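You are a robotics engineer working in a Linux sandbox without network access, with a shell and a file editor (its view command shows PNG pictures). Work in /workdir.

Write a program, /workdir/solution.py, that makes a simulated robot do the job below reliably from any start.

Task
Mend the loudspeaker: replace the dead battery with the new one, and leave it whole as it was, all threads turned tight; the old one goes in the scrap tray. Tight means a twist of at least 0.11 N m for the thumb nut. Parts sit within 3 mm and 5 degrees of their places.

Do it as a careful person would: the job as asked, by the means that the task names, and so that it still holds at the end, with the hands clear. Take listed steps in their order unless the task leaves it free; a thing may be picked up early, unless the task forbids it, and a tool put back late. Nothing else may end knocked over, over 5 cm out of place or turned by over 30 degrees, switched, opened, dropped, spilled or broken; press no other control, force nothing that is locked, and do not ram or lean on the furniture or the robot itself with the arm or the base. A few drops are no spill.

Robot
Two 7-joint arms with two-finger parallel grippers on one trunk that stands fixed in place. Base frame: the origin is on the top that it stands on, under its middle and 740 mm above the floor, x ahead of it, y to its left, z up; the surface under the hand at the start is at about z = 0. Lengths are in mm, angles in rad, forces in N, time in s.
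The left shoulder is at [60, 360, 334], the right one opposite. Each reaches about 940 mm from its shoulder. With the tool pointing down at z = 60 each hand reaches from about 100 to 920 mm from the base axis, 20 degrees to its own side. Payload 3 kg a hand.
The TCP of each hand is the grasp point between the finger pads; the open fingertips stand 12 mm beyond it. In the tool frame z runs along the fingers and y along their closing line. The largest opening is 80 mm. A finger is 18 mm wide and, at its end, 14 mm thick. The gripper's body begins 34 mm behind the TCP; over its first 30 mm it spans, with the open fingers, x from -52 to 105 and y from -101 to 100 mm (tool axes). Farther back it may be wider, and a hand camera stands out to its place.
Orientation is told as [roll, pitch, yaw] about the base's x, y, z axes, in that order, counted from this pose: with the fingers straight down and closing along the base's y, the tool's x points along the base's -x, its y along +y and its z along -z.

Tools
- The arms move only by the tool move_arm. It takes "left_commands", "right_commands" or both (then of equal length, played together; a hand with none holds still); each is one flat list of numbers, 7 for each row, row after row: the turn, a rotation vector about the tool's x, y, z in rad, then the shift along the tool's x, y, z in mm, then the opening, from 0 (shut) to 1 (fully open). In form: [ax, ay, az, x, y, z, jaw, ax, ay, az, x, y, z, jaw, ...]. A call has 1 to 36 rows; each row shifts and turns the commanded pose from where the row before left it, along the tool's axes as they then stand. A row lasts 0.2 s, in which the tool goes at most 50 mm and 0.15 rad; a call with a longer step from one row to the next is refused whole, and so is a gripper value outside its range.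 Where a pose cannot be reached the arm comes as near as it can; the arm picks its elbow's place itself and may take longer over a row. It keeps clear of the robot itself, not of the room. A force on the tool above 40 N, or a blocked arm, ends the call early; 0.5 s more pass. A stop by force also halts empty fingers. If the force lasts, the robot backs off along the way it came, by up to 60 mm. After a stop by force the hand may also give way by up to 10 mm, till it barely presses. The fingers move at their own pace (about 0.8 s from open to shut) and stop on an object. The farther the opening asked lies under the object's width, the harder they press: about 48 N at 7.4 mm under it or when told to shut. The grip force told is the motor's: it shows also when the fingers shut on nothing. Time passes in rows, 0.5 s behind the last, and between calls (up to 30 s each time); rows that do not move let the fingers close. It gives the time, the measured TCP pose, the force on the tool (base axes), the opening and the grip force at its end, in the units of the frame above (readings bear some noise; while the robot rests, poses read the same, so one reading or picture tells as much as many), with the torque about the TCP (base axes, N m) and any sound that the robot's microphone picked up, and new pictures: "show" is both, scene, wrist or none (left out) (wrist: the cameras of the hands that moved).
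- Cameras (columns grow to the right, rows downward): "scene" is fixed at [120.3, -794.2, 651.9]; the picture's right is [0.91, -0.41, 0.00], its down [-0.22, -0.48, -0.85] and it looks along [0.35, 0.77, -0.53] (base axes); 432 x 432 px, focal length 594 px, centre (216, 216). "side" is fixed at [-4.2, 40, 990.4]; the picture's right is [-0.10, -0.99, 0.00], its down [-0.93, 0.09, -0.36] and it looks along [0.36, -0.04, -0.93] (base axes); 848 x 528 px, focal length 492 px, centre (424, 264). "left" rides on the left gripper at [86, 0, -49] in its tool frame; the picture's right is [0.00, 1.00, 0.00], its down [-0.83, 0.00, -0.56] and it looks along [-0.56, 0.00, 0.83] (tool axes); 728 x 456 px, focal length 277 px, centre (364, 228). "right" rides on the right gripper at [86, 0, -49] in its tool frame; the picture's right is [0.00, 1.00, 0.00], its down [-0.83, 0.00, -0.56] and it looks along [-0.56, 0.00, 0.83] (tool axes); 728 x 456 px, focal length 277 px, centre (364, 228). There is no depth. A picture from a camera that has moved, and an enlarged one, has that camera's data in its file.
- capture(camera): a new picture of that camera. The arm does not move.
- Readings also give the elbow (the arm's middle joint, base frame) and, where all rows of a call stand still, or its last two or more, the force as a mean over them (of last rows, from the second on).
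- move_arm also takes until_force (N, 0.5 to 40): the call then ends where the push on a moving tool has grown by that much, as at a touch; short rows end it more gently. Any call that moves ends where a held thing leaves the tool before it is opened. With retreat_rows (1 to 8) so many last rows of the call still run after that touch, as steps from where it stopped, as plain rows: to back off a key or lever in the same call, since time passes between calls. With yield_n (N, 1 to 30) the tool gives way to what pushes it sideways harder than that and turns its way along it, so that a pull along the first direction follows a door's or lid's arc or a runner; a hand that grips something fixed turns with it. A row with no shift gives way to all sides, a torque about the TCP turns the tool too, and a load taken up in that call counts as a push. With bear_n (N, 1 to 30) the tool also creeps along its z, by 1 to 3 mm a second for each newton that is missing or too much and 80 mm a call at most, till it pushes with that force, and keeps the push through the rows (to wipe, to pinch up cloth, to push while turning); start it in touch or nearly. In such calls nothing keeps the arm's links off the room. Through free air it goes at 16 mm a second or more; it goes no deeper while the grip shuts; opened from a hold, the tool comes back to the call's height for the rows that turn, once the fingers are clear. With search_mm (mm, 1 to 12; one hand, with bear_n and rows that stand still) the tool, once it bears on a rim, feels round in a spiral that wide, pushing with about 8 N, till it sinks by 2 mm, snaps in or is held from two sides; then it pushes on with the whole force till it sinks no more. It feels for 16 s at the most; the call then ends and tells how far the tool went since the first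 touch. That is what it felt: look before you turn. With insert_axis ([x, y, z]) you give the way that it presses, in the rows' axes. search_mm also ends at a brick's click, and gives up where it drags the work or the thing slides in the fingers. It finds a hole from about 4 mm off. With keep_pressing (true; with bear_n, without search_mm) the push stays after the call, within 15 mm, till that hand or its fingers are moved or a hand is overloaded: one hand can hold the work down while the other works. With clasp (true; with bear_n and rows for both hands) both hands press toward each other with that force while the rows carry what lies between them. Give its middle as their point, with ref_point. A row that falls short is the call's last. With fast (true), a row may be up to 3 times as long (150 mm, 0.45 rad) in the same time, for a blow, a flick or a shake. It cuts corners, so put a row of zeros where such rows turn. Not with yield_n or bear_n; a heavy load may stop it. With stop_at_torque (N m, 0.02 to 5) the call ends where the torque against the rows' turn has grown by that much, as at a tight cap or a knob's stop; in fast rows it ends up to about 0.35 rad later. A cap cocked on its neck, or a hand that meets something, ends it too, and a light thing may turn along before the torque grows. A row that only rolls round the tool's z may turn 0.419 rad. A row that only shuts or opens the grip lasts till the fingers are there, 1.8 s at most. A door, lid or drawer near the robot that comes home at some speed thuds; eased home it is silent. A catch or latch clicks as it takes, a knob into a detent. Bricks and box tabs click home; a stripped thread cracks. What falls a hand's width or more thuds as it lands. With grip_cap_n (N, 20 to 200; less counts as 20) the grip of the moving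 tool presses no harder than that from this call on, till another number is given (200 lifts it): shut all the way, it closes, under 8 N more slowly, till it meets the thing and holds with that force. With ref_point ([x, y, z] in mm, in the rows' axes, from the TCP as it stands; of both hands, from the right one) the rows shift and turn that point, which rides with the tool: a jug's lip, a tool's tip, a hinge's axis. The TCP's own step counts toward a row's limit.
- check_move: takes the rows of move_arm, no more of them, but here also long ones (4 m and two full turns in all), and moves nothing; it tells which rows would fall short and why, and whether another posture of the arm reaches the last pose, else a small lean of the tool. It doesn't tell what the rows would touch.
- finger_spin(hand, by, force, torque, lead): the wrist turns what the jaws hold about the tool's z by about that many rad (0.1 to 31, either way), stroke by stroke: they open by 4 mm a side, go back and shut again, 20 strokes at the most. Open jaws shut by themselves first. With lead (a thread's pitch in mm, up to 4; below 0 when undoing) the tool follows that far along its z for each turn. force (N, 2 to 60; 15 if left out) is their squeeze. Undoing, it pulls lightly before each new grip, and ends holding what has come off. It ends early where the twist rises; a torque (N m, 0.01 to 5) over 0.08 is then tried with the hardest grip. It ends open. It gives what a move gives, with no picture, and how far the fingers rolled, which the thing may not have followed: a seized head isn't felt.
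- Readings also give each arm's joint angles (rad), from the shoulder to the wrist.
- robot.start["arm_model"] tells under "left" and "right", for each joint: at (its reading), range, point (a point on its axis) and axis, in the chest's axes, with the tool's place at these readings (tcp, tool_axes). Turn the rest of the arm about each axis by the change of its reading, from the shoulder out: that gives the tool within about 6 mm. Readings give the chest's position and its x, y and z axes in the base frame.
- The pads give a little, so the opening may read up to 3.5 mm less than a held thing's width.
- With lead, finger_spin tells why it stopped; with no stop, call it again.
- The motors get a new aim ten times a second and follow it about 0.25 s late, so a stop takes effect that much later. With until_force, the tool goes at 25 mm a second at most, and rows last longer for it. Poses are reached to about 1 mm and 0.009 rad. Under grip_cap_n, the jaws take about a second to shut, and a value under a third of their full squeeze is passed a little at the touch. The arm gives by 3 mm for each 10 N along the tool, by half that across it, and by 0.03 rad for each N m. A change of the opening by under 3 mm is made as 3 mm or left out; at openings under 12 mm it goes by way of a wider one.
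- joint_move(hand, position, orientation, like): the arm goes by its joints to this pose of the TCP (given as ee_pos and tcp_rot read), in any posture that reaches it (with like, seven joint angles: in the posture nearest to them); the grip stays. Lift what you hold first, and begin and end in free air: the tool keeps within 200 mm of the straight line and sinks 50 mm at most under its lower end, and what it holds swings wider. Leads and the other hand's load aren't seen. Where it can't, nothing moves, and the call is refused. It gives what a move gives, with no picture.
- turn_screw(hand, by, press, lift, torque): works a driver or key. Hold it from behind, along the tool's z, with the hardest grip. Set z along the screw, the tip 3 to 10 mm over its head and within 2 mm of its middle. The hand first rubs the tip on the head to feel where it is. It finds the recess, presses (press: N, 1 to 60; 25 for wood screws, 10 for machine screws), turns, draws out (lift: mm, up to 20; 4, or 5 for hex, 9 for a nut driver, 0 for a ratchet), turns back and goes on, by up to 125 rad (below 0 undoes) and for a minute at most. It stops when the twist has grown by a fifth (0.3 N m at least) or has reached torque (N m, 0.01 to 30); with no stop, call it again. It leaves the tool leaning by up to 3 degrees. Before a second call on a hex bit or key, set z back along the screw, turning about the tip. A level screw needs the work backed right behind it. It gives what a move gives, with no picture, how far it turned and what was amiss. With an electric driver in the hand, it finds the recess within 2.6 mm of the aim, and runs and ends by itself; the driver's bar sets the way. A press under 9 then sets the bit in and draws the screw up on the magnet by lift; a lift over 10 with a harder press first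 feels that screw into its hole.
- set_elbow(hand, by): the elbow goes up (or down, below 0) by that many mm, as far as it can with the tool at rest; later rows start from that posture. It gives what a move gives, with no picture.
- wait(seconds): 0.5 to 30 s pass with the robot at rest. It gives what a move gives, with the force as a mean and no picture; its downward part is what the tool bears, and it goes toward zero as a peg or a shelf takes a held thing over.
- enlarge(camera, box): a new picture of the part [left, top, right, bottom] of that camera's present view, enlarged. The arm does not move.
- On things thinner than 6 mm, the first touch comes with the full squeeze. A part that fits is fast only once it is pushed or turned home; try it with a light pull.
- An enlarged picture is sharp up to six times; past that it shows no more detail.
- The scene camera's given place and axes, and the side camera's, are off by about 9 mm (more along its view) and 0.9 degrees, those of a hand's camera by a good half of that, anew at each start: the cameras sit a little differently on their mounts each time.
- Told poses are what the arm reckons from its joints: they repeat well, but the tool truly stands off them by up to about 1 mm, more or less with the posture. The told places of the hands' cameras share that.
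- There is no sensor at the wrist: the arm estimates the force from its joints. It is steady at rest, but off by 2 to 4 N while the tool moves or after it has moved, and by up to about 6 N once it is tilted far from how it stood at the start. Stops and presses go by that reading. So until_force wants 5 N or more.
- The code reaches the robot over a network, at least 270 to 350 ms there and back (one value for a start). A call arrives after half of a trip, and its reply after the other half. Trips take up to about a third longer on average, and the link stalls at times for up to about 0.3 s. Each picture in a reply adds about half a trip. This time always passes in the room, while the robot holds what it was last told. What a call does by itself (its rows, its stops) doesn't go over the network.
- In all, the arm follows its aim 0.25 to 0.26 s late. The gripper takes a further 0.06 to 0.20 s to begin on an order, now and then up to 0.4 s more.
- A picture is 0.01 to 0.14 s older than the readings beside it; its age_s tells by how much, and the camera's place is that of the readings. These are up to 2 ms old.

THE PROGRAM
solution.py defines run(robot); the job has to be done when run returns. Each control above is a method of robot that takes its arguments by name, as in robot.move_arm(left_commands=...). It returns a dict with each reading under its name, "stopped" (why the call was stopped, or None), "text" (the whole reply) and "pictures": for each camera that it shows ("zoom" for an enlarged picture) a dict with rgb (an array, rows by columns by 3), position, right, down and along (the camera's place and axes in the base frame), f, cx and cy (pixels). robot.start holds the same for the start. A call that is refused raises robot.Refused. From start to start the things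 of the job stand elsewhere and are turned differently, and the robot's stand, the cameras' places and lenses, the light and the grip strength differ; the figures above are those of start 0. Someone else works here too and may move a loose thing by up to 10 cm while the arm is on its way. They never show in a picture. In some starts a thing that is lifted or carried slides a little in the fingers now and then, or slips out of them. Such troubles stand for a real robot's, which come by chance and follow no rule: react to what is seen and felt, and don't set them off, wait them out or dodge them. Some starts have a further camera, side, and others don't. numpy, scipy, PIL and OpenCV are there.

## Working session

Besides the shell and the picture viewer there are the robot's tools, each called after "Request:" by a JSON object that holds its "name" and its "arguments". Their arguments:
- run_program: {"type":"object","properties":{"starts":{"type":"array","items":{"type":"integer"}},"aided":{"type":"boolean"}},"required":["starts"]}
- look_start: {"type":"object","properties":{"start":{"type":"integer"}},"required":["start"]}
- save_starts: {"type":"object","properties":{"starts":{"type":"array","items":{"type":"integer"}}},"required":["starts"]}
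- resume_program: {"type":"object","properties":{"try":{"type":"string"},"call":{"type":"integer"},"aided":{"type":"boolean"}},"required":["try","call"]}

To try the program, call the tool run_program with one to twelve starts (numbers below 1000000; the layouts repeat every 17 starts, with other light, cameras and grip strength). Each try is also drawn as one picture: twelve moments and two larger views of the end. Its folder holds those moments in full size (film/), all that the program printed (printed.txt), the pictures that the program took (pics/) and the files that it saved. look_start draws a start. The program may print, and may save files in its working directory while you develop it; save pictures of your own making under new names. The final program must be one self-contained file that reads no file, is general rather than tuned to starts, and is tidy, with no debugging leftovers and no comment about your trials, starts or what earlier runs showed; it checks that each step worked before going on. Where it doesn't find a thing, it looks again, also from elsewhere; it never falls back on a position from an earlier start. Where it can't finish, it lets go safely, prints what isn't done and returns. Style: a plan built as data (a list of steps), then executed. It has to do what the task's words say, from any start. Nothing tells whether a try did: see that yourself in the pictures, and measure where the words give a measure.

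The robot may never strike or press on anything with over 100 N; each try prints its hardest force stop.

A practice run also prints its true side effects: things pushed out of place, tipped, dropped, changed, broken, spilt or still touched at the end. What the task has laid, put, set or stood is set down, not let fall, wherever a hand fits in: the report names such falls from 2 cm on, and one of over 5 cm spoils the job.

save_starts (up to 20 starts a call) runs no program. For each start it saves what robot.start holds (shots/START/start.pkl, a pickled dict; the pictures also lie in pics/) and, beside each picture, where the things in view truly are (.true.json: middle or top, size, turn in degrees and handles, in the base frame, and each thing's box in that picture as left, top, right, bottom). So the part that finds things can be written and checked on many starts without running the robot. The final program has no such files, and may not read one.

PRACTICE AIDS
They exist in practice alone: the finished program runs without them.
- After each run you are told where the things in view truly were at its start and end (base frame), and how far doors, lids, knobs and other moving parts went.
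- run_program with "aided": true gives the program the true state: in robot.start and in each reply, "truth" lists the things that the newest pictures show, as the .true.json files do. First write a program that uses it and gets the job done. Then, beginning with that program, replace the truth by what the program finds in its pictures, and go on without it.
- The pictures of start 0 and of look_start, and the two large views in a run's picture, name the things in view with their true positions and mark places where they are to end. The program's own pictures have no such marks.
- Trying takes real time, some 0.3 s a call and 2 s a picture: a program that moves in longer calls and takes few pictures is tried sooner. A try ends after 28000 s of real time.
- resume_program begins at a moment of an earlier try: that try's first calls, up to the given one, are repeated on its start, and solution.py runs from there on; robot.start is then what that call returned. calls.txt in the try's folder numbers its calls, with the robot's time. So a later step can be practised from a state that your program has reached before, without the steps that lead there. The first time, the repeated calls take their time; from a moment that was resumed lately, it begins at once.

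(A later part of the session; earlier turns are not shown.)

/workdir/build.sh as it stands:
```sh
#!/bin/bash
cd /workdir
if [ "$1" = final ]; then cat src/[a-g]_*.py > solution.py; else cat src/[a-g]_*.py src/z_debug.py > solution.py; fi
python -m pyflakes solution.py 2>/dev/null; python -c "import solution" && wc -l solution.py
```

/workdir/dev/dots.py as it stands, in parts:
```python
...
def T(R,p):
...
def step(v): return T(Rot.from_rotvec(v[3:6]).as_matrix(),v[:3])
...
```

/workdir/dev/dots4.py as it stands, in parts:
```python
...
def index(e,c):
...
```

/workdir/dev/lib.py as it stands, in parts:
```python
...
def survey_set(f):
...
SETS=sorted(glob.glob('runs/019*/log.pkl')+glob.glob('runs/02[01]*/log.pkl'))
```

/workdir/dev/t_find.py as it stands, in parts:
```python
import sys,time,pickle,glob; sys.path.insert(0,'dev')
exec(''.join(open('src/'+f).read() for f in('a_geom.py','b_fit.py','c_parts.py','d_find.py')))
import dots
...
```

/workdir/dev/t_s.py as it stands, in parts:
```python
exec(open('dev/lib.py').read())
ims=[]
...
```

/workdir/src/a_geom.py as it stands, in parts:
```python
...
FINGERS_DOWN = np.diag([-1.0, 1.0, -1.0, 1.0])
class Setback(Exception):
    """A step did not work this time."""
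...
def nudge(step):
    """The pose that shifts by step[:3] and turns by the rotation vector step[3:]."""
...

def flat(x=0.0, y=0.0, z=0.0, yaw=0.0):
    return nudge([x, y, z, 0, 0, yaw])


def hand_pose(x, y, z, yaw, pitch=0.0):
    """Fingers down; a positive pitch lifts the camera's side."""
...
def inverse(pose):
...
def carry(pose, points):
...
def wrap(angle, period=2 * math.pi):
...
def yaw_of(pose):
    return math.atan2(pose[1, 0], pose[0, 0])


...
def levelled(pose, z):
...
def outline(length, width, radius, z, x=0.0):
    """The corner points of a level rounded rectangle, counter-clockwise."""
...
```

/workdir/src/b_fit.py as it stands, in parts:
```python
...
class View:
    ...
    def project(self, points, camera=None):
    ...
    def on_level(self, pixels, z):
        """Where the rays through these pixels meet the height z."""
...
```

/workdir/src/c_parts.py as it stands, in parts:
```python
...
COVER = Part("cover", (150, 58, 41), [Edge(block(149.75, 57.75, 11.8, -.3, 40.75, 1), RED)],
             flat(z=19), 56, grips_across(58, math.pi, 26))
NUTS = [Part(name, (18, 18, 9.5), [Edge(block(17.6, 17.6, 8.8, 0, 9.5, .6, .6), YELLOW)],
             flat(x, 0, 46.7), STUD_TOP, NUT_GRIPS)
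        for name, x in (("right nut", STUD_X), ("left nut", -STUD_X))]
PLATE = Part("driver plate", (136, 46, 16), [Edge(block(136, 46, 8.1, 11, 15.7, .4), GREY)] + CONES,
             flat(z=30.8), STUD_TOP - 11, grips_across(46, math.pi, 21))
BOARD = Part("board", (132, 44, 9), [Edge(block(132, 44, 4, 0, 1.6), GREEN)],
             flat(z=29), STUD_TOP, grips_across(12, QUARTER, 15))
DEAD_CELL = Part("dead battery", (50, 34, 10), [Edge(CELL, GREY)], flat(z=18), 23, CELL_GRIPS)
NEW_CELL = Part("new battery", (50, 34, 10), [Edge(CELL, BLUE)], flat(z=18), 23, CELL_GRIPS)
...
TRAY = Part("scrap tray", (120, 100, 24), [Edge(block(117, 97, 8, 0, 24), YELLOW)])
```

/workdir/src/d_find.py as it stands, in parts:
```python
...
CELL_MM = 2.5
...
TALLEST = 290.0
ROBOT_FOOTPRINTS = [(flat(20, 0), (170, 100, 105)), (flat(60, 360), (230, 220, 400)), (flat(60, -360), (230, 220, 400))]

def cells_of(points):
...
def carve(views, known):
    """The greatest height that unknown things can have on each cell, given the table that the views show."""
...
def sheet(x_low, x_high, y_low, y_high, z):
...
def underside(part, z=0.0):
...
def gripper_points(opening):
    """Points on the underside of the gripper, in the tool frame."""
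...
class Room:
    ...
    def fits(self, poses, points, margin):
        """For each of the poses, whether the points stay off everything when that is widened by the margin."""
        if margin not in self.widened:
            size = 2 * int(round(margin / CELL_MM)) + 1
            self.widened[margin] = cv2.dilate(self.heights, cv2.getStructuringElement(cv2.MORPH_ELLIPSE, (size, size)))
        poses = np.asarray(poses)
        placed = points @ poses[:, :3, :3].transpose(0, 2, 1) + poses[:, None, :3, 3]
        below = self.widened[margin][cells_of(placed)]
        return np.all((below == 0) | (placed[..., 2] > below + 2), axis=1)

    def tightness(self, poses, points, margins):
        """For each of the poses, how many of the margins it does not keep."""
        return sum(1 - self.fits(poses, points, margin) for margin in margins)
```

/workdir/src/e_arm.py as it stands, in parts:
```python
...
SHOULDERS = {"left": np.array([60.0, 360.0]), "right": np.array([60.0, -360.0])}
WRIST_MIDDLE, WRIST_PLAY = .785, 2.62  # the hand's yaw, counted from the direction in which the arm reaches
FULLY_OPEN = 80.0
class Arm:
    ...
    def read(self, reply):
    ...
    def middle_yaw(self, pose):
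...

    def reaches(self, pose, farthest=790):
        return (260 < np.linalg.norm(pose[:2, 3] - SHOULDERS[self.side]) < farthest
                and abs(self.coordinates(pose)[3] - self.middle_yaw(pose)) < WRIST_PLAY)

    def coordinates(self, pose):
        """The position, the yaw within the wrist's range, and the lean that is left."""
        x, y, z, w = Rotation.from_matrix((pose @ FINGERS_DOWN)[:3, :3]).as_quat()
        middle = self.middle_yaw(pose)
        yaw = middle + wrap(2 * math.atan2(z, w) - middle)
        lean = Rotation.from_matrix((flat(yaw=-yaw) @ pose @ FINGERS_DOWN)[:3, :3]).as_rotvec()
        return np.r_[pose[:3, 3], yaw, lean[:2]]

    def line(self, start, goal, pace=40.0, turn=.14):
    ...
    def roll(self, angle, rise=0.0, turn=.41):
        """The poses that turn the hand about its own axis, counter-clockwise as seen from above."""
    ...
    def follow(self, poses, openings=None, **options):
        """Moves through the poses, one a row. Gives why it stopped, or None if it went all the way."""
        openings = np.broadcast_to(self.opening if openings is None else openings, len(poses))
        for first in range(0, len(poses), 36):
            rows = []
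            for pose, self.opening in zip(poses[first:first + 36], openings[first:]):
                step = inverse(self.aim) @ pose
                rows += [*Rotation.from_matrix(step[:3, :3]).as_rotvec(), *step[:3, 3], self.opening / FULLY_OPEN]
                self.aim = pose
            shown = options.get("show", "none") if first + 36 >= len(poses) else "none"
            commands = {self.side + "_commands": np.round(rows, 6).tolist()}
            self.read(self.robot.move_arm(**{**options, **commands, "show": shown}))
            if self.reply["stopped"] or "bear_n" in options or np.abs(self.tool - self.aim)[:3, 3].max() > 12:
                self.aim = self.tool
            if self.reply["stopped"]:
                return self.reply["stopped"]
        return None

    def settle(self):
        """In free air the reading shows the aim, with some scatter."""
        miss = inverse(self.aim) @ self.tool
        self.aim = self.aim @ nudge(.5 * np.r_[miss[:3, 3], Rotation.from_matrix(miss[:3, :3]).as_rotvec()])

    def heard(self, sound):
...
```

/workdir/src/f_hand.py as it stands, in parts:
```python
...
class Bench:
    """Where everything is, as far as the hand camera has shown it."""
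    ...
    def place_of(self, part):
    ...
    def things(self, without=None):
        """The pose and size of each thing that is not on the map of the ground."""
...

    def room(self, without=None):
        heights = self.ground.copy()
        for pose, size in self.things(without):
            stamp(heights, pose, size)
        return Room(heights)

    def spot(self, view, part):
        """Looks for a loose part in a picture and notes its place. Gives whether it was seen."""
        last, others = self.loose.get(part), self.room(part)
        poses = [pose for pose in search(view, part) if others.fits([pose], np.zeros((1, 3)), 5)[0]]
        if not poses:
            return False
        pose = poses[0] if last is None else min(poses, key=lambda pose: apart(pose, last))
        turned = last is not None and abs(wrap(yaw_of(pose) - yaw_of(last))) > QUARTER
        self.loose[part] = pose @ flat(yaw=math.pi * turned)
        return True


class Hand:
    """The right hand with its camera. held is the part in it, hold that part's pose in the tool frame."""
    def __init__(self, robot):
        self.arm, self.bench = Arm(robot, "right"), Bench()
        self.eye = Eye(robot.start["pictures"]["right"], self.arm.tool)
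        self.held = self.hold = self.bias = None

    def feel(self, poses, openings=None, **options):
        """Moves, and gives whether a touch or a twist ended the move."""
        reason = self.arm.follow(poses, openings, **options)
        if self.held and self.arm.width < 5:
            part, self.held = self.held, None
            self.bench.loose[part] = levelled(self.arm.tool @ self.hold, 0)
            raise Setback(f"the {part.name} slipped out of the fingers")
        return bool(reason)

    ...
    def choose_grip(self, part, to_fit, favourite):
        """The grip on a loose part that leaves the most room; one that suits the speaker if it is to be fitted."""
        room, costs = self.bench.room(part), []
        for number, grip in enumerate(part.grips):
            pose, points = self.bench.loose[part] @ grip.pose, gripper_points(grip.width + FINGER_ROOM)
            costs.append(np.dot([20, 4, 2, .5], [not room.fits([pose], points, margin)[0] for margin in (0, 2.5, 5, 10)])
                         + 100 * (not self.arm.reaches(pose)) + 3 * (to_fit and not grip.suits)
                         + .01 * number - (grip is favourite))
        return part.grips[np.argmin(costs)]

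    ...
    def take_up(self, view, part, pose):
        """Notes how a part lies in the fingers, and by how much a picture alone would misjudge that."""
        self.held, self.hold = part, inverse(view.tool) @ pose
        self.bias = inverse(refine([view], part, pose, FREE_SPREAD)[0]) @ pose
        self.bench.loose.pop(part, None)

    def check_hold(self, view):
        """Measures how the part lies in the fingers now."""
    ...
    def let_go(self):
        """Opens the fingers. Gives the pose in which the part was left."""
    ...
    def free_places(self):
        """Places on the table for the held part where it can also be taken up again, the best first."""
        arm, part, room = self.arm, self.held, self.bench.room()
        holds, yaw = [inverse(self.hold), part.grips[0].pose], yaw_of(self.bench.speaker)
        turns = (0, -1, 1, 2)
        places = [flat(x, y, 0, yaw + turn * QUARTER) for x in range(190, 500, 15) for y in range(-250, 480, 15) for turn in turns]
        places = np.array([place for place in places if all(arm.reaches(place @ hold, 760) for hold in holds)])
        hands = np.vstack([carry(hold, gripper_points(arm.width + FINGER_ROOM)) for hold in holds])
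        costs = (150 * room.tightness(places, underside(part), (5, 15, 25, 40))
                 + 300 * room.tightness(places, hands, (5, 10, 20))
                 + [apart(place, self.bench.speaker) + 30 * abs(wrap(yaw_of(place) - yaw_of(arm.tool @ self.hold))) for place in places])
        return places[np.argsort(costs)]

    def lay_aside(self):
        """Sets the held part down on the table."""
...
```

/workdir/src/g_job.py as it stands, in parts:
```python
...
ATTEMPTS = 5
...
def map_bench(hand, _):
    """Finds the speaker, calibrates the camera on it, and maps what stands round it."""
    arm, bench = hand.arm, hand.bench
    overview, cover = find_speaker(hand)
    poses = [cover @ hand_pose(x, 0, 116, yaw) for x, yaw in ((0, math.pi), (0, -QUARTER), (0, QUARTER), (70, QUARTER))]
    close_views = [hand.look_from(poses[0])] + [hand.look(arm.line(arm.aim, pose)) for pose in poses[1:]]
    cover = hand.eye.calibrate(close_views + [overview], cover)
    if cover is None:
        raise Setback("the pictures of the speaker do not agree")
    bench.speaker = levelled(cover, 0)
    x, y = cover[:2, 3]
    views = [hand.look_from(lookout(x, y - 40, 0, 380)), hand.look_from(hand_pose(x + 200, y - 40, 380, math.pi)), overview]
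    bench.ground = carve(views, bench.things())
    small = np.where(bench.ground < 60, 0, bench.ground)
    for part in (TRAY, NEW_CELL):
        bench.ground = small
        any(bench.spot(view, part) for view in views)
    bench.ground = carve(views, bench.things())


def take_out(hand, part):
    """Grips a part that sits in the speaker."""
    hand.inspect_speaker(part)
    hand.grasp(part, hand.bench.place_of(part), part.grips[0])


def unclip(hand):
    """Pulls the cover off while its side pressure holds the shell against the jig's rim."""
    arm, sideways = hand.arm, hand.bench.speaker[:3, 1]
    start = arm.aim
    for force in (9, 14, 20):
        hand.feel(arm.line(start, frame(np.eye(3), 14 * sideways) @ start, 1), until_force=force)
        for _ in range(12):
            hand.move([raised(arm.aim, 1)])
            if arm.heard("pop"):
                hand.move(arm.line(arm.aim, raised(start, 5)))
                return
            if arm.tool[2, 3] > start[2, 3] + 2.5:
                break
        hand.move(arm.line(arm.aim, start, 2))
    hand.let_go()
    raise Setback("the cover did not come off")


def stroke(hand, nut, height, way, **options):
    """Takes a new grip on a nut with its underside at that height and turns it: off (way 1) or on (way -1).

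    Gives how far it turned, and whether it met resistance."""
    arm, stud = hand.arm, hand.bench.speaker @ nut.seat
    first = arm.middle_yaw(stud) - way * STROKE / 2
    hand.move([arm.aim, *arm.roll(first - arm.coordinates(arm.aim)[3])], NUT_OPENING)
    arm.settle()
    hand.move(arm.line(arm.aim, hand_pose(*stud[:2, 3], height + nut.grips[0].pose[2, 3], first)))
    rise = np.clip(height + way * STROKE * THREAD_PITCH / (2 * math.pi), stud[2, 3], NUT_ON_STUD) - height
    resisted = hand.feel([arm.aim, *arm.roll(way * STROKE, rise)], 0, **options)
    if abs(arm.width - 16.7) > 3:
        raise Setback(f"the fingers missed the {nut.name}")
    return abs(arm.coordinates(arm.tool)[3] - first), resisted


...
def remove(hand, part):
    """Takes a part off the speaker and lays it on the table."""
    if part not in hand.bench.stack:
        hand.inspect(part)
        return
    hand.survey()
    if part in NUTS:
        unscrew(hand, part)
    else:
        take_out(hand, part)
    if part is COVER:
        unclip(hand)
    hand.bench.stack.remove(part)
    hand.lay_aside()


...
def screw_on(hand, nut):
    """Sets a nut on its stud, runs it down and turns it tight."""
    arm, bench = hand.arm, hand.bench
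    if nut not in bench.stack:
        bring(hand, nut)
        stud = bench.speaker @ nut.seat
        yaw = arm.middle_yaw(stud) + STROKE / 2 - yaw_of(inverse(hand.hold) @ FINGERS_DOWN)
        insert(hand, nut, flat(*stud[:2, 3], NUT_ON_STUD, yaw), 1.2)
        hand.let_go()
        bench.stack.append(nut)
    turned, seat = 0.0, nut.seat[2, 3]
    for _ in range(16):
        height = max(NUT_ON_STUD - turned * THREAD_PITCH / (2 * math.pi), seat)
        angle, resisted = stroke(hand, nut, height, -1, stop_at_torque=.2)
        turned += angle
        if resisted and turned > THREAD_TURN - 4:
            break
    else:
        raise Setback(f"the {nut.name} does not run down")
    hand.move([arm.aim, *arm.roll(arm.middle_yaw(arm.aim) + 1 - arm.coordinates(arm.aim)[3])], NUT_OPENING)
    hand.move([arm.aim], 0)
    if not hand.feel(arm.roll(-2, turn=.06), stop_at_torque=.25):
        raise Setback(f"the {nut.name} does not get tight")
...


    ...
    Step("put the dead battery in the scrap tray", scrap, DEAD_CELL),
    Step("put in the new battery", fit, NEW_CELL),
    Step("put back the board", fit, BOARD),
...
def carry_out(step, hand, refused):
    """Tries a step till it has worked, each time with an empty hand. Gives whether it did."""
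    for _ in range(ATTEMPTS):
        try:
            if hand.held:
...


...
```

```bash
cd /workdir; cat > ed.py <<'E'
def sub(f,*pairs):
    f='/workdir/src/'+f; s=open(f).read()
    for a,b in zip(pairs[::2],pairs[1::2]):
        assert s.count(a)==1,(s.count(a),a)
        s=s.replace(a,b)
    open(f,'w').write(s)
E
python - <<'E'
from ed import sub
sub('a_geom.py','return math.atan2(pose[1, 0], pose[0, 0])','return math.atan2(pose[1, 0] - pose[0, 1], pose[0, 0] + pose[1, 1])',
'''def flat(x=0.0''','''def step_of(pose):
    """The opposite of nudge."""
    return np.r_[pose[:3, 3], Rotation.from_matrix(pose[:3, :3]).as_rotvec()]


def flat(x=0.0''')
sub('e_arm.py','''    def reaches(self, pose, farthest=790):
        return (260 < np.linalg.norm(pose[:2, 3] - SHOULDERS[self.side]) < farthest
                and abs(self.coordinates(pose)[3] - self.middle_yaw(pose)) < WRIST_PLAY)

    def coordinates(self, pose):
        """The position, the yaw within the wrist's range, and the lean that is left."""
        x, y, z, w = Rotation.from_matrix((pose @ FINGERS_DOWN)[:3, :3]).as_quat()
        middle = self.middle_yaw(pose)
        yaw = middle + wrap(2 * math.atan2(z, w) - middle)
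        lean = Rotation.from_matrix((flat(yaw=-yaw) @ pose @ FINGERS_DOWN)[:3, :3]).as_rotvec()
        return np.r_[pose[:3, 3], yaw, lean[:2]]
''','''    def yaw(self, pose):
        """The hand's yaw, counted within the wrist's range."""
        middle = self.middle_yaw(pose)
        return middle + wrap(yaw_of(pose @ FINGERS_DOWN) - middle)

    def reaches(self, pose, farthest=790):
        return (260 < math.dist(pose[:2, 3], SHOULDERS[self.side]) < farthest
                and abs(self.yaw(pose) - self.middle_yaw(pose)) < WRIST_PLAY)

    def coordinates(self, pose):
        """The hand's position, its yaw, and the lean that is left."""
        yaw = self.yaw(pose)
        return np.r_[pose[:3, 3], yaw, step_of(flat(yaw=-yaw) @ pose @ FINGERS_DOWN)[3:5]]
''',
'''                step = inverse(self.aim) @ pose
                rows += [*Rotation.from_matrix(step[:3, :3]).as_rotvec(), *step[:3, 3], self.opening / FULLY_OPEN]
''','''                step = step_of(inverse(self.aim) @ pose)
                rows += [*step[3:], *step[:3], self.opening / FULLY_OPEN]
''',
'''np.abs(self.tool - self.aim)[:3, 3].max() > 12:''','''"out of reach" in self.reply["text"]:''',
'''        miss = inverse(self.aim) @ self.tool
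        self.aim = self.aim @ nudge(.5 * np.r_[miss[:3, 3], Rotation.from_matrix(miss[:3, :3]).as_rotvec()])
''','''        self.aim = self.aim @ nudge(step_of(inverse(self.aim) @ self.tool) / 2)
''')
sub('f_hand.py','''    def room(self, without=None):
        heights = self.ground.copy()
''','''    def room(self, without=None, on_ground=True):
        heights = self.ground * on_ground
''',
'''        last, others = self.loose.get(part), self.room(part)
''','''        last = self.loose.get(part)
        others = self.room(part, on_ground=last is not None)
''',
'''self.held = self.hold = self.bias = None''','''self.held = self.hold = self.held_width = self.bias = None''',
'''self.arm.width < 5:''','''self.arm.width < self.held_width - 4:''',
'''        self.held, self.hold = part, inverse(view.tool) @ pose
''','''        self.held, self.hold, self.held_width = part, inverse(view.tool) @ pose, self.arm.width
''',
'''        self.bench.loose.pop(part, None)
''','''        self.bench.loose.pop(part, None)
        self.bench.stack = [other for other in self.bench.stack if other is not part]
''')
sub('g_job.py','''    bench.ground = carve(views, bench.things())
    small = np.where(bench.ground < 60, 0, bench.ground)
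    for part in (TRAY, NEW_CELL):
        bench.ground = small
''','''    for part in (TRAY, NEW_CELL):
''','hand_pose(x + 200, y - 40, 380, math.pi)','hand_pose(x + 200, y - 100, 380, math.pi)',
'''    hand.let_go()
    raise Setback("the cover did not come off")''','''    hand.let_go()
    hand.bench.stack.append(COVER)
    raise Setback("the cover did not come off")''',
'''    hand.bench.stack.remove(part)
    hand.lay_aside()''','''    hand.lay_aside()''',
'''        take_out(hand, part)
        bench.stack.remove(part)
''','''        take_out(hand, part)
''',
'arm.roll(first - arm.coordinates(arm.aim)[3])','arm.roll(first - arm.yaw(arm.aim))',
'abs(arm.coordinates(arm.tool)[3] - first)','abs(arm.yaw(arm.tool) - first)',
'+ 1 - arm.coordinates(arm.aim)[3])','+ 1 - arm.yaw(arm.aim))',
'''    for _ in range(ATTEMPTS):
        try:''','''    for _ in range(ATTEMPTS):
        try:''')
E
./build.sh
cat > dev/t_park.py <<'E'
exec(open('dev/lib.py').read())
class FakeArm(Arm):
    def __init__(s): s.side='right'; s.width=50
ims=[]
for f in SETS[:12]:
    V,T,cov=survey_set(f)
    h=Hand.__new__(Hand); h.arm=FakeArm(); h.bench=b=Bench(); b.speaker=levelled(cov,0)
    for part in (TRAY,NEW_CELL): any(b.spot(v,part) for v in V[:3])
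    b.ground=carve(V[:3],b.things())
    t=time.time()
    for part in (COVER,*NUTS,PLATE,BOARD):
        g=part.grips[0]; h.arm.tool=b.place_of(part)@g.pose; h.held=part; h.hold=inverse(g.pose); h.arm.width=g.width; b.stack.remove(part)
        b.loose[part]=h.free_places()[0]
    b.stack.remove(DEAD_CELL); b.loose[NEW_CELL]=T['new battery']
    g=h.choose_grip(NEW_CELL,True,None)
    print(f[5:16],[x is g for x in NEW_CELL.grips].index(True),g.suits,round(time.time()-t,1),[[x is h.choose_grip(p,True,None) for x in p.grips].index(True) for p in (COVER,PLATE,BOARD)])
    H=b.room().heights
    im=cv2.applyColorMap(np.clip(H/290*225+(H>0)*30,0,255).astype(np.uint8),cv2.COLORMAP_JET)
    for q in np.c_[cells_of(carry(b.loose[NEW_CELL]@g.pose,gripper_points(g.width+10)[:-24]))[::-1]]: im[q[1],q[0]]=255
    ims.append(im[::-1,::-1])
cv2.imwrite('v/a.png',np.vstack([np.hstack(ims[i:i+3]) for i in (0,3,6,9)]))
E
python dev/t_park.py
```

```text
1080 solution.pyTraceback (most recent call last):
  File "/workdir/dev/t_park.py", line 13, in <module>
    b.loose[part]=h.free_places()[0]
                  ~~~~~~~~~~~~~^^
  File "<string>", line 742, in free_places
  File "<string>", line 442, in gripper_points
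TypeError: sheet() takes from 1 to 3 positional arguments but 5 were given
```

View /workdir/v/a.png

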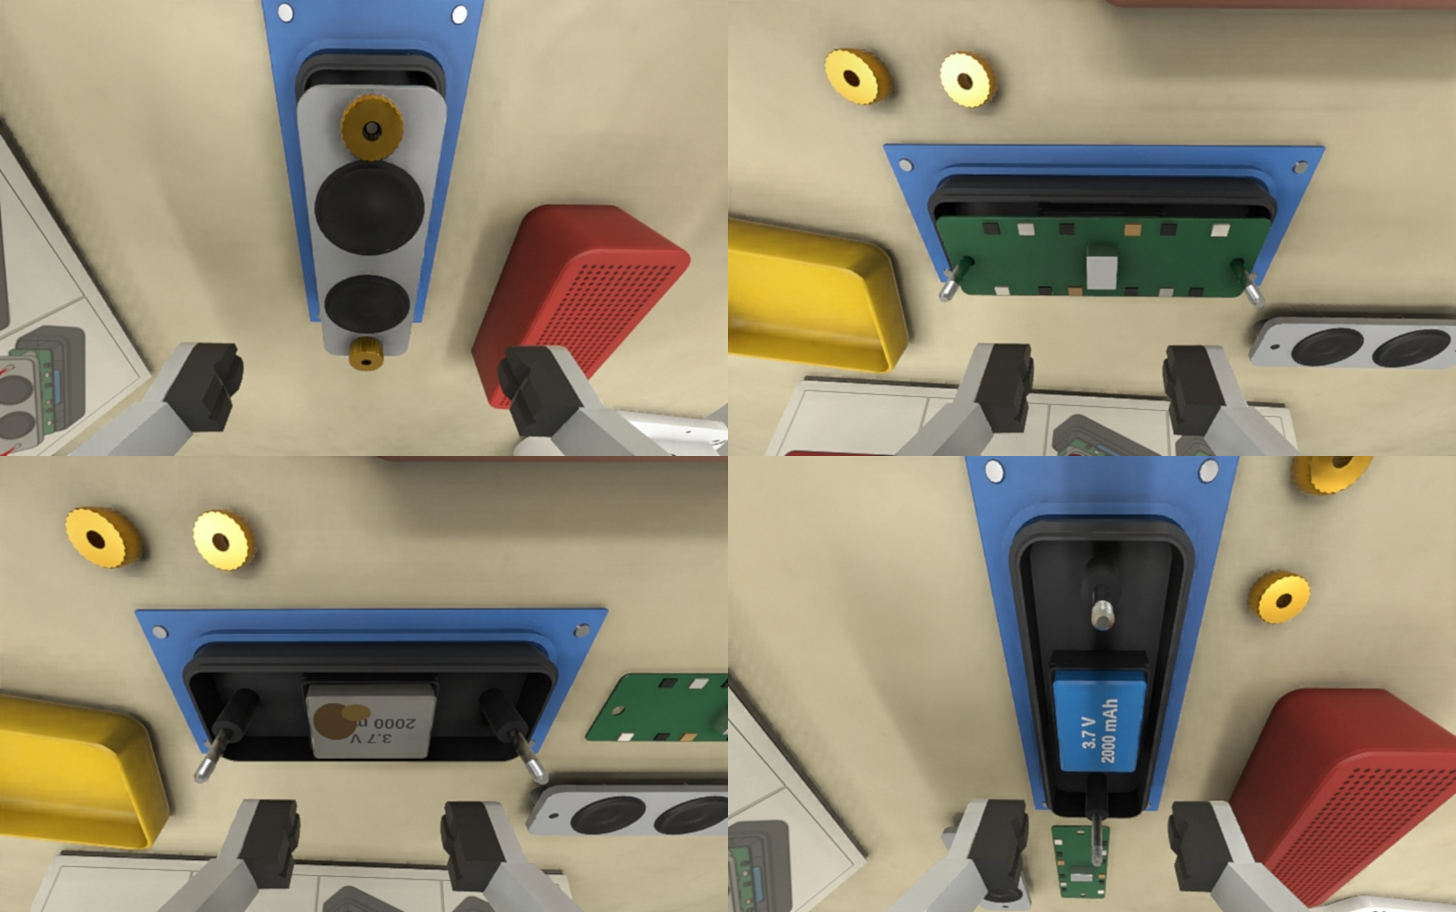

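```bash
cd /workdir; sed -i 's/\bsheet(/mesh(/g' src/d_find.py; ./build.sh; rm v/a.png; python dev/t_park.py
```

```text
1080 solution.py
019_start17 0 True 1.0 [0, 0, 0]
020_start18 3 False 0.9 [0, 0, 0]
020_start22 0 True 0.9 [0, 0, 0]
020_start25 19 False 1.0 [0, 0, 0]
020_start26 0 True 0.9 [0, 0, 0]
020_start27 20 False 0.9 [0, 0, 0]
020_start29 0 True 1.4 [0, 0, 0]
020_start31 0 True 1.5 [0, 0, 0]
020_start32 1 True 1.6 [0, 0, 0]
020_start33 0 True 1.6 [0, 0, 0]
020_start38 11 False 1.7 [0, 0, 0]
020_start40 9 False 1.6 [0, 0, 0]
```

View /workdir/v/a.png

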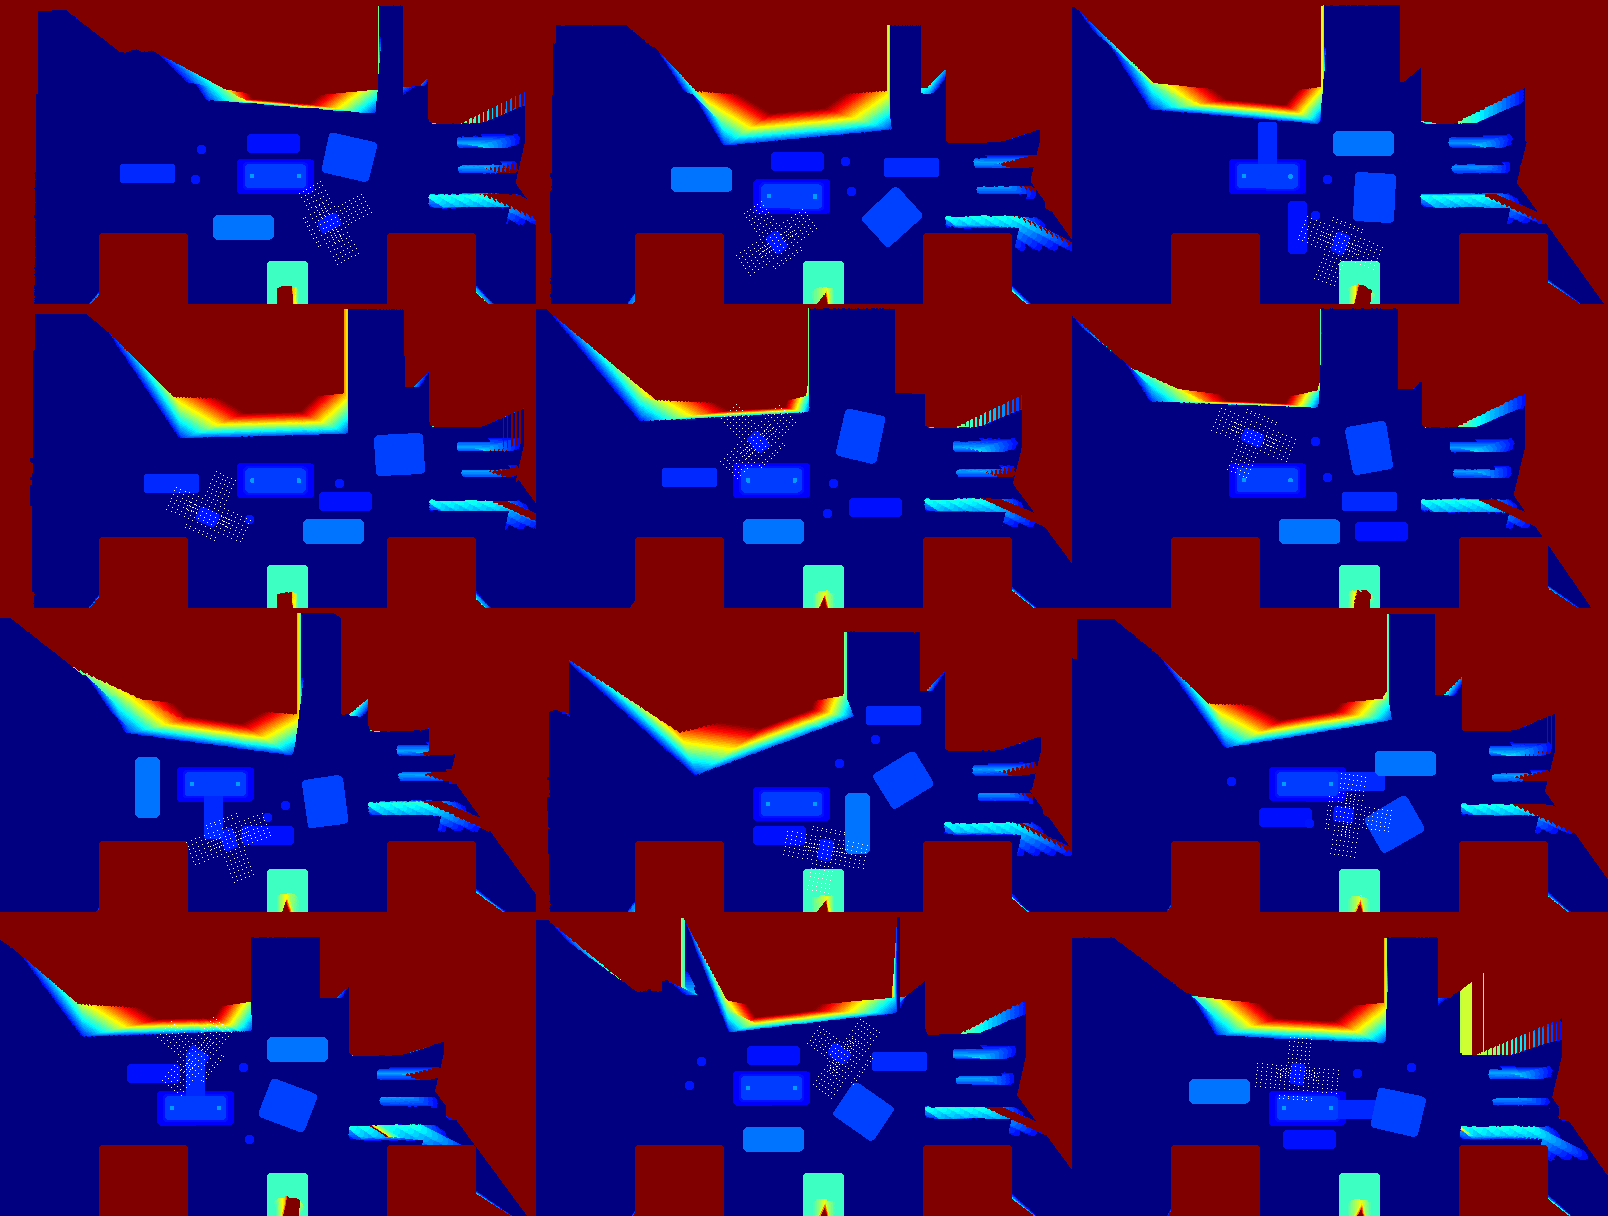

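```bash
cd /workdir; python - <<'E'
from ed import sub
sub('d_find.py','''    def tightness(self, poses, points, margins):
        """For each of the poses, how many of the margins it does not keep."""
        return sum(1 - self.fits(poses, points, margin) for margin in margins)
''','''    def cost(self, poses, points, fines):
        """For each of the poses, the sum of the fines for the margins that it does not keep."""
        return sum(fine * ~self.fits(poses, points, margin) for margin, fine in fines.items())
''')
sub('f_hand.py','''        costs = (150 * room.tightness(places, underside(part), (5, 15, 25, 40))
                 + 300 * room.tightness(places, hands, (5, 10, 20))
''','''        costs = (room.cost(places, underside(part), {7.5: 5000, 15: 500, 25: 250, 35: 100})
                 + room.cost(places, hands, {2.5: 3000, 10: 400, 20: 80})
''',
'''            costs.append(np.dot([20, 4, 2, .5], [not room.fits([pose], points, margin)[0] for margin in (0, 2.5, 5, 10)])
''','''            costs.append(room.cost([pose], points, {0: 20, 2.5: 4, 5: 2, 10: .5})[0]
''')
E
cat > dev/t_post.py <<'E'
exec(open('dev/lib.py').read())
ims=[]
for f in (SETS[7],SETS[2],SETS[0]):
    V,T,cov=survey_set(f)
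    for v in V[:3]:
        sc=3; im=np.clip(v.scaled*(v.eye.table_colour+8)-8,0,255).astype(np.uint8)[...,::-1]; im=cv2.resize(im,None,fx=sc,fy=sc)
        for z,col in ((0,(0,255,0)),(105,(0,0,255))):
            q=v.project(carry(flat(20,0),outline(170,100,5,z))); cv2.polylines(im,[((q+.5)*sc).astype(np.int32)],True,col)
        c=v.project(np.array([[50,0,40.]]))[0]; a=np.clip(c-[100,80],0,v.size-[200,160]).astype(int)*sc
        ims.append(im[a[1]:a[1]+160*sc,a[0]:a[0]+200*sc])
sheet(ims)
E
python dev/t_post.py
```

```text
(no output)
```

View /workdir/v/a.png

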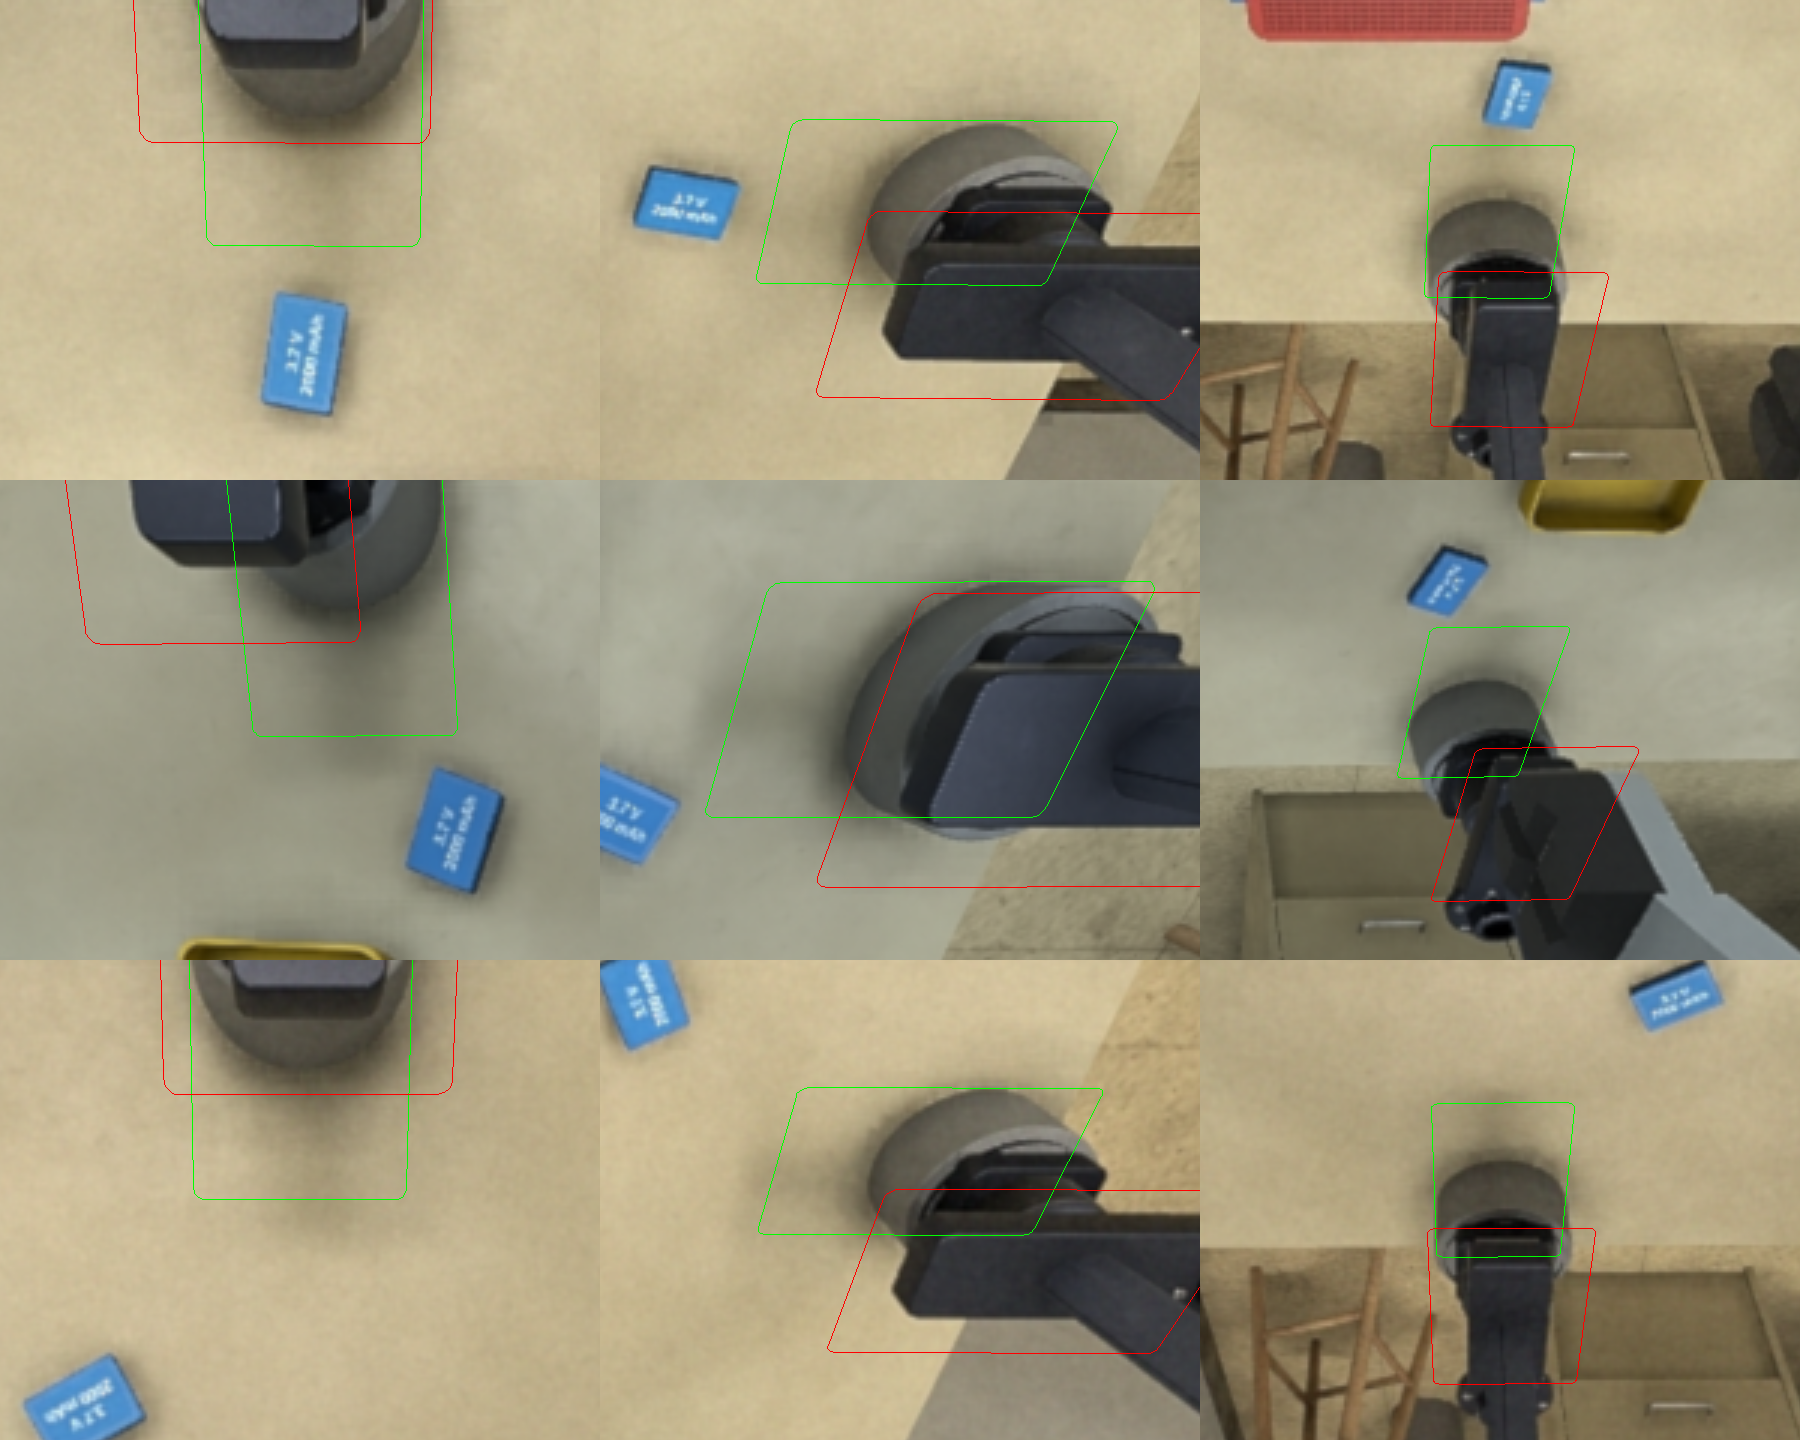

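```bash
cd /workdir; cat > dev/t_post2.py <<'E'
exec(open('dev/lib.py').read())
def px(v,X,Y):
    c=v.project(np.array([[50,0,40.]]))[0]; a=np.clip(c-[100,80],0,v.size-[200,160]).astype(int)
    return a+np.array([X%600,Y%480])/3-.5
V17=survey_set(SETS[0])[0]; V22=survey_set(SETS[2])[0]
for name,v,pts in (('A17 top',V17[0],[(240,987),(380,987)]),('B17',V17[2],[(1468,1256),(1550,1256)]),('C22 top',V22[1],[(990,678),(930,808)]),('A17 low',V17[0],[(245,1018),(375,1018)]),('C22 low',V22[1],[(955,685),(900,800)])):
    for z in (80,100,120,140): print(name,z,v.on_level([px(v,*p) for p in pts],z)[:,:2].round().tolist(),end=' | ')
    print()
E
python dev/t_post2.py
```

```text
A17 top 80 [[59.0, -24.0], [59.0, 27.0]] | A17 top 100 [[69.0, -24.0], [69.0, 25.0]] | A17 top 120 [[80.0, -23.0], [80.0, 23.0]] | A17 top 140 [[91.0, -22.0], [91.0, 20.0]] | 
B17 80 [[45.0, 25.0], [45.0, -28.0]] | B17 100 [[72.0, 26.0], [72.0, -25.0]] | B17 120 [[100.0, 26.0], [99.0, -22.0]] | B17 140 [[127.0, 26.0], [127.0, -18.0]] | 
C22 top 80 [[51.0, -22.0], [53.0, 26.0]] | C22 top 100 [[67.0, -24.0], [68.0, 21.0]] | C22 top 120 [[82.0, -26.0], [83.0, 16.0]] | C22 top 140 [[97.0, -29.0], [98.0, 11.0]] | 
A17 low 80 [[69.0, -23.0], [69.0, 25.0]] | A17 low 100 [[79.0, -22.0], [79.0, 23.0]] | A17 low 120 [[89.0, -21.0], [89.0, 21.0]] | A17 low 140 [[99.0, -20.0], [99.0, 19.0]] | 
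C22 low 80 [[63.0, -19.0], [67.0, 22.0]] | C22 low 100 [[78.0, -22.0], [81.0, 18.0]] | C22 low 120 [[92.0, -24.0], [95.0, 13.0]] | C22 low 140 [[107.0, -27.0], [110.0, 8.0]] | 
```

```bash
cd /workdir; python - <<'E'
from ed import sub
sub('d_find.py','''ROBOT_FOOTPRINTS = [(flat(20, 0), (170, 100, 105)), (flat(60, 360), (230, 220, 400)), (flat(60, -360), (230, 220, 400))]''',
'''ROBOT_FOOTPRINTS = [(flat(), (104, 104, 60)), (flat(), (146, 62, 103)),
                    (flat(60, 360), (220, 210, 400)), (flat(60, -360), (220, 210, 400))]''')
E
rm v/a.png; python dev/t_park.py
```

```text
019_start17 0 True 1.6 [0, 0, 0]
020_start18 0 True 1.5 [0, 0, 0]
020_start22 0 True 1.6 [0, 0, 0]
020_start25 18 False 1.5 [0, 0, 0]
020_start26 0 True 1.5 [0, 0, 0]
020_start27 20 False 1.5 [0, 0, 0]
020_start29 0 True 1.5 [0, 0, 0]
020_start31 5 False 1.6 [0, 0, 0]
020_start32 1 True 1.6 [0, 0, 0]
020_start33 0 True 1.4 [0, 0, 0]
020_start38 11 False 1.5 [0, 0, 0]
020_start40 9 False 1.3 [0, 0, 0]
```

View /workdir/v/a.png

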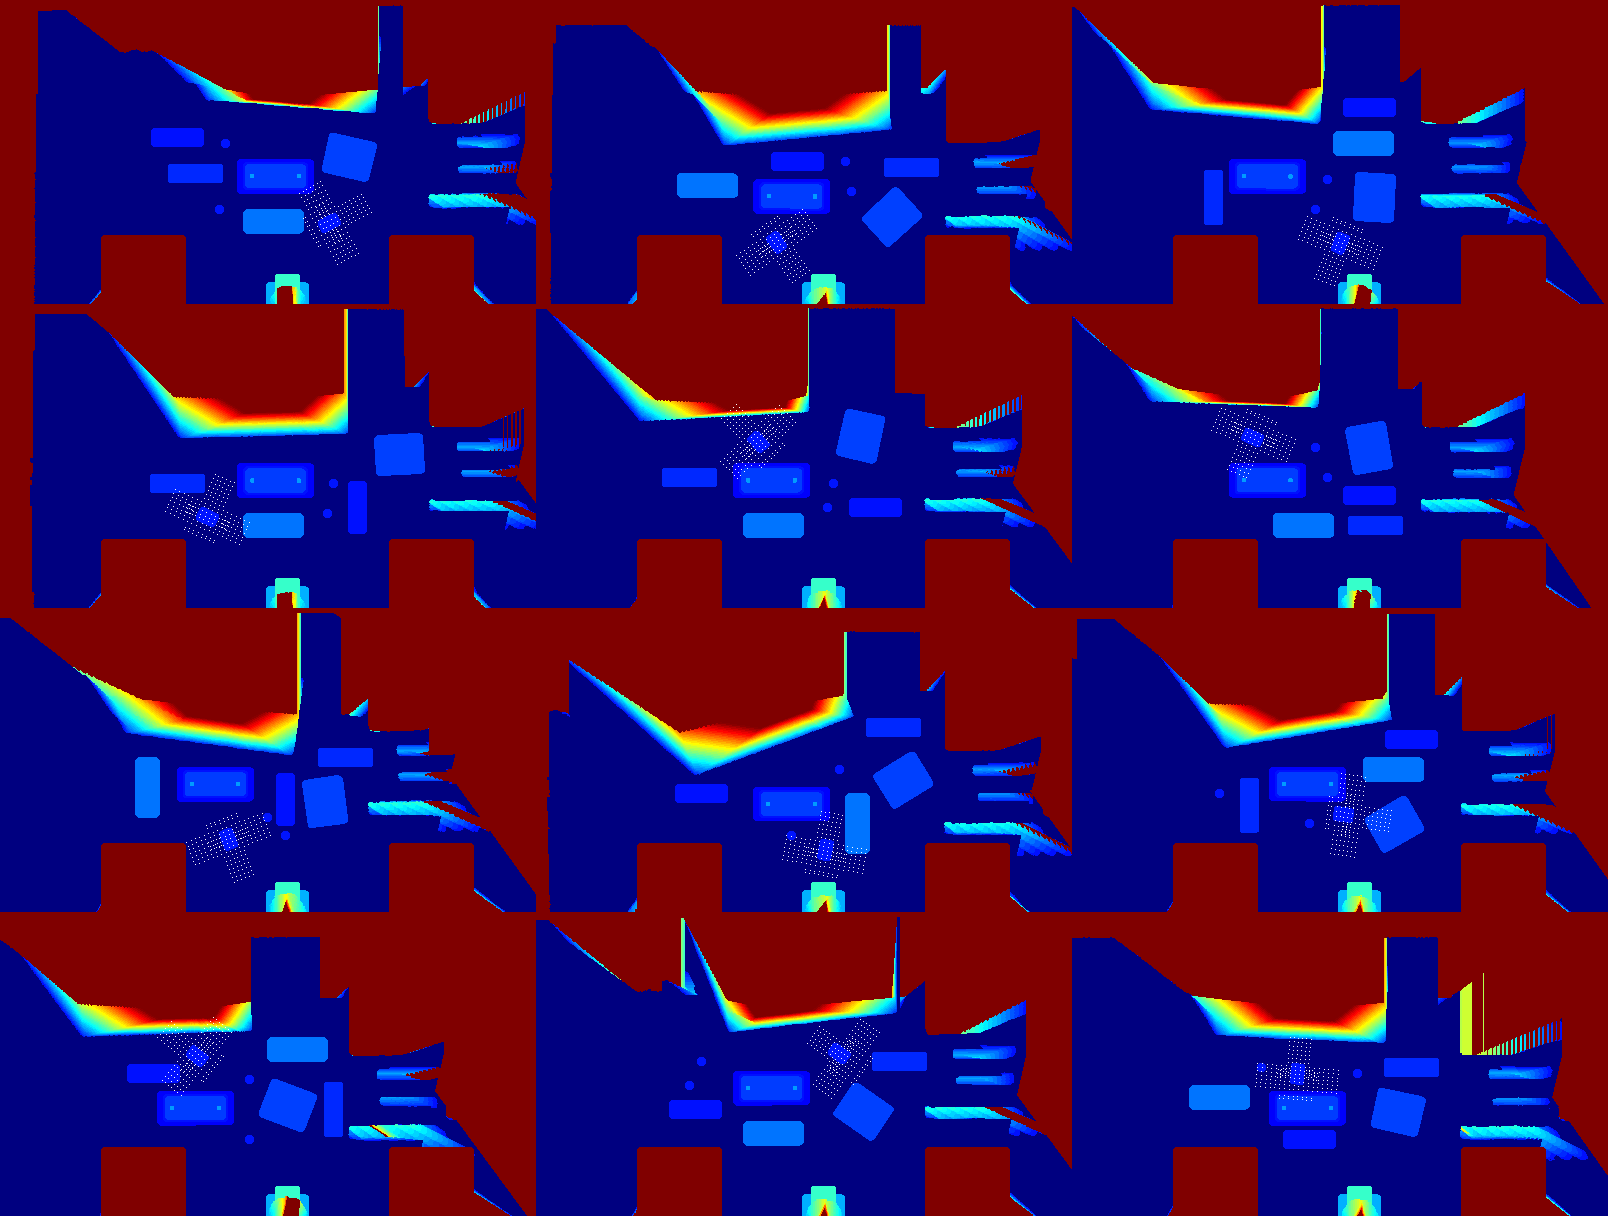

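```bash
cd /workdir; python - <<'E'
from ed import sub
sub('d_find.py','''            size = 2 * int(round(margin / CELL_MM)) + 1
            self.widened[margin] = cv2.dilate(self.heights, cv2.getStructuringElement(cv2.MORPH_ELLIPSE, (size, size)))
''','''            disc = cv2.getStructuringElement(cv2.MORPH_ELLIPSE, (2 * round(abs(margin) / CELL_MM) + 1,) * 2)
            self.widened[margin] = (cv2.dilate if margin > 0 else cv2.erode)(self.heights, disc)
''')
sub('f_hand.py','{0: 20, 2.5: 4, 5: 2, 10: .5}','{-20: 10, -10: 10, -5: 10, 0: 10, 2.5: 4, 5: 2, 10: .5}')
E
./build.sh
```

```text
1081 solution.py
```

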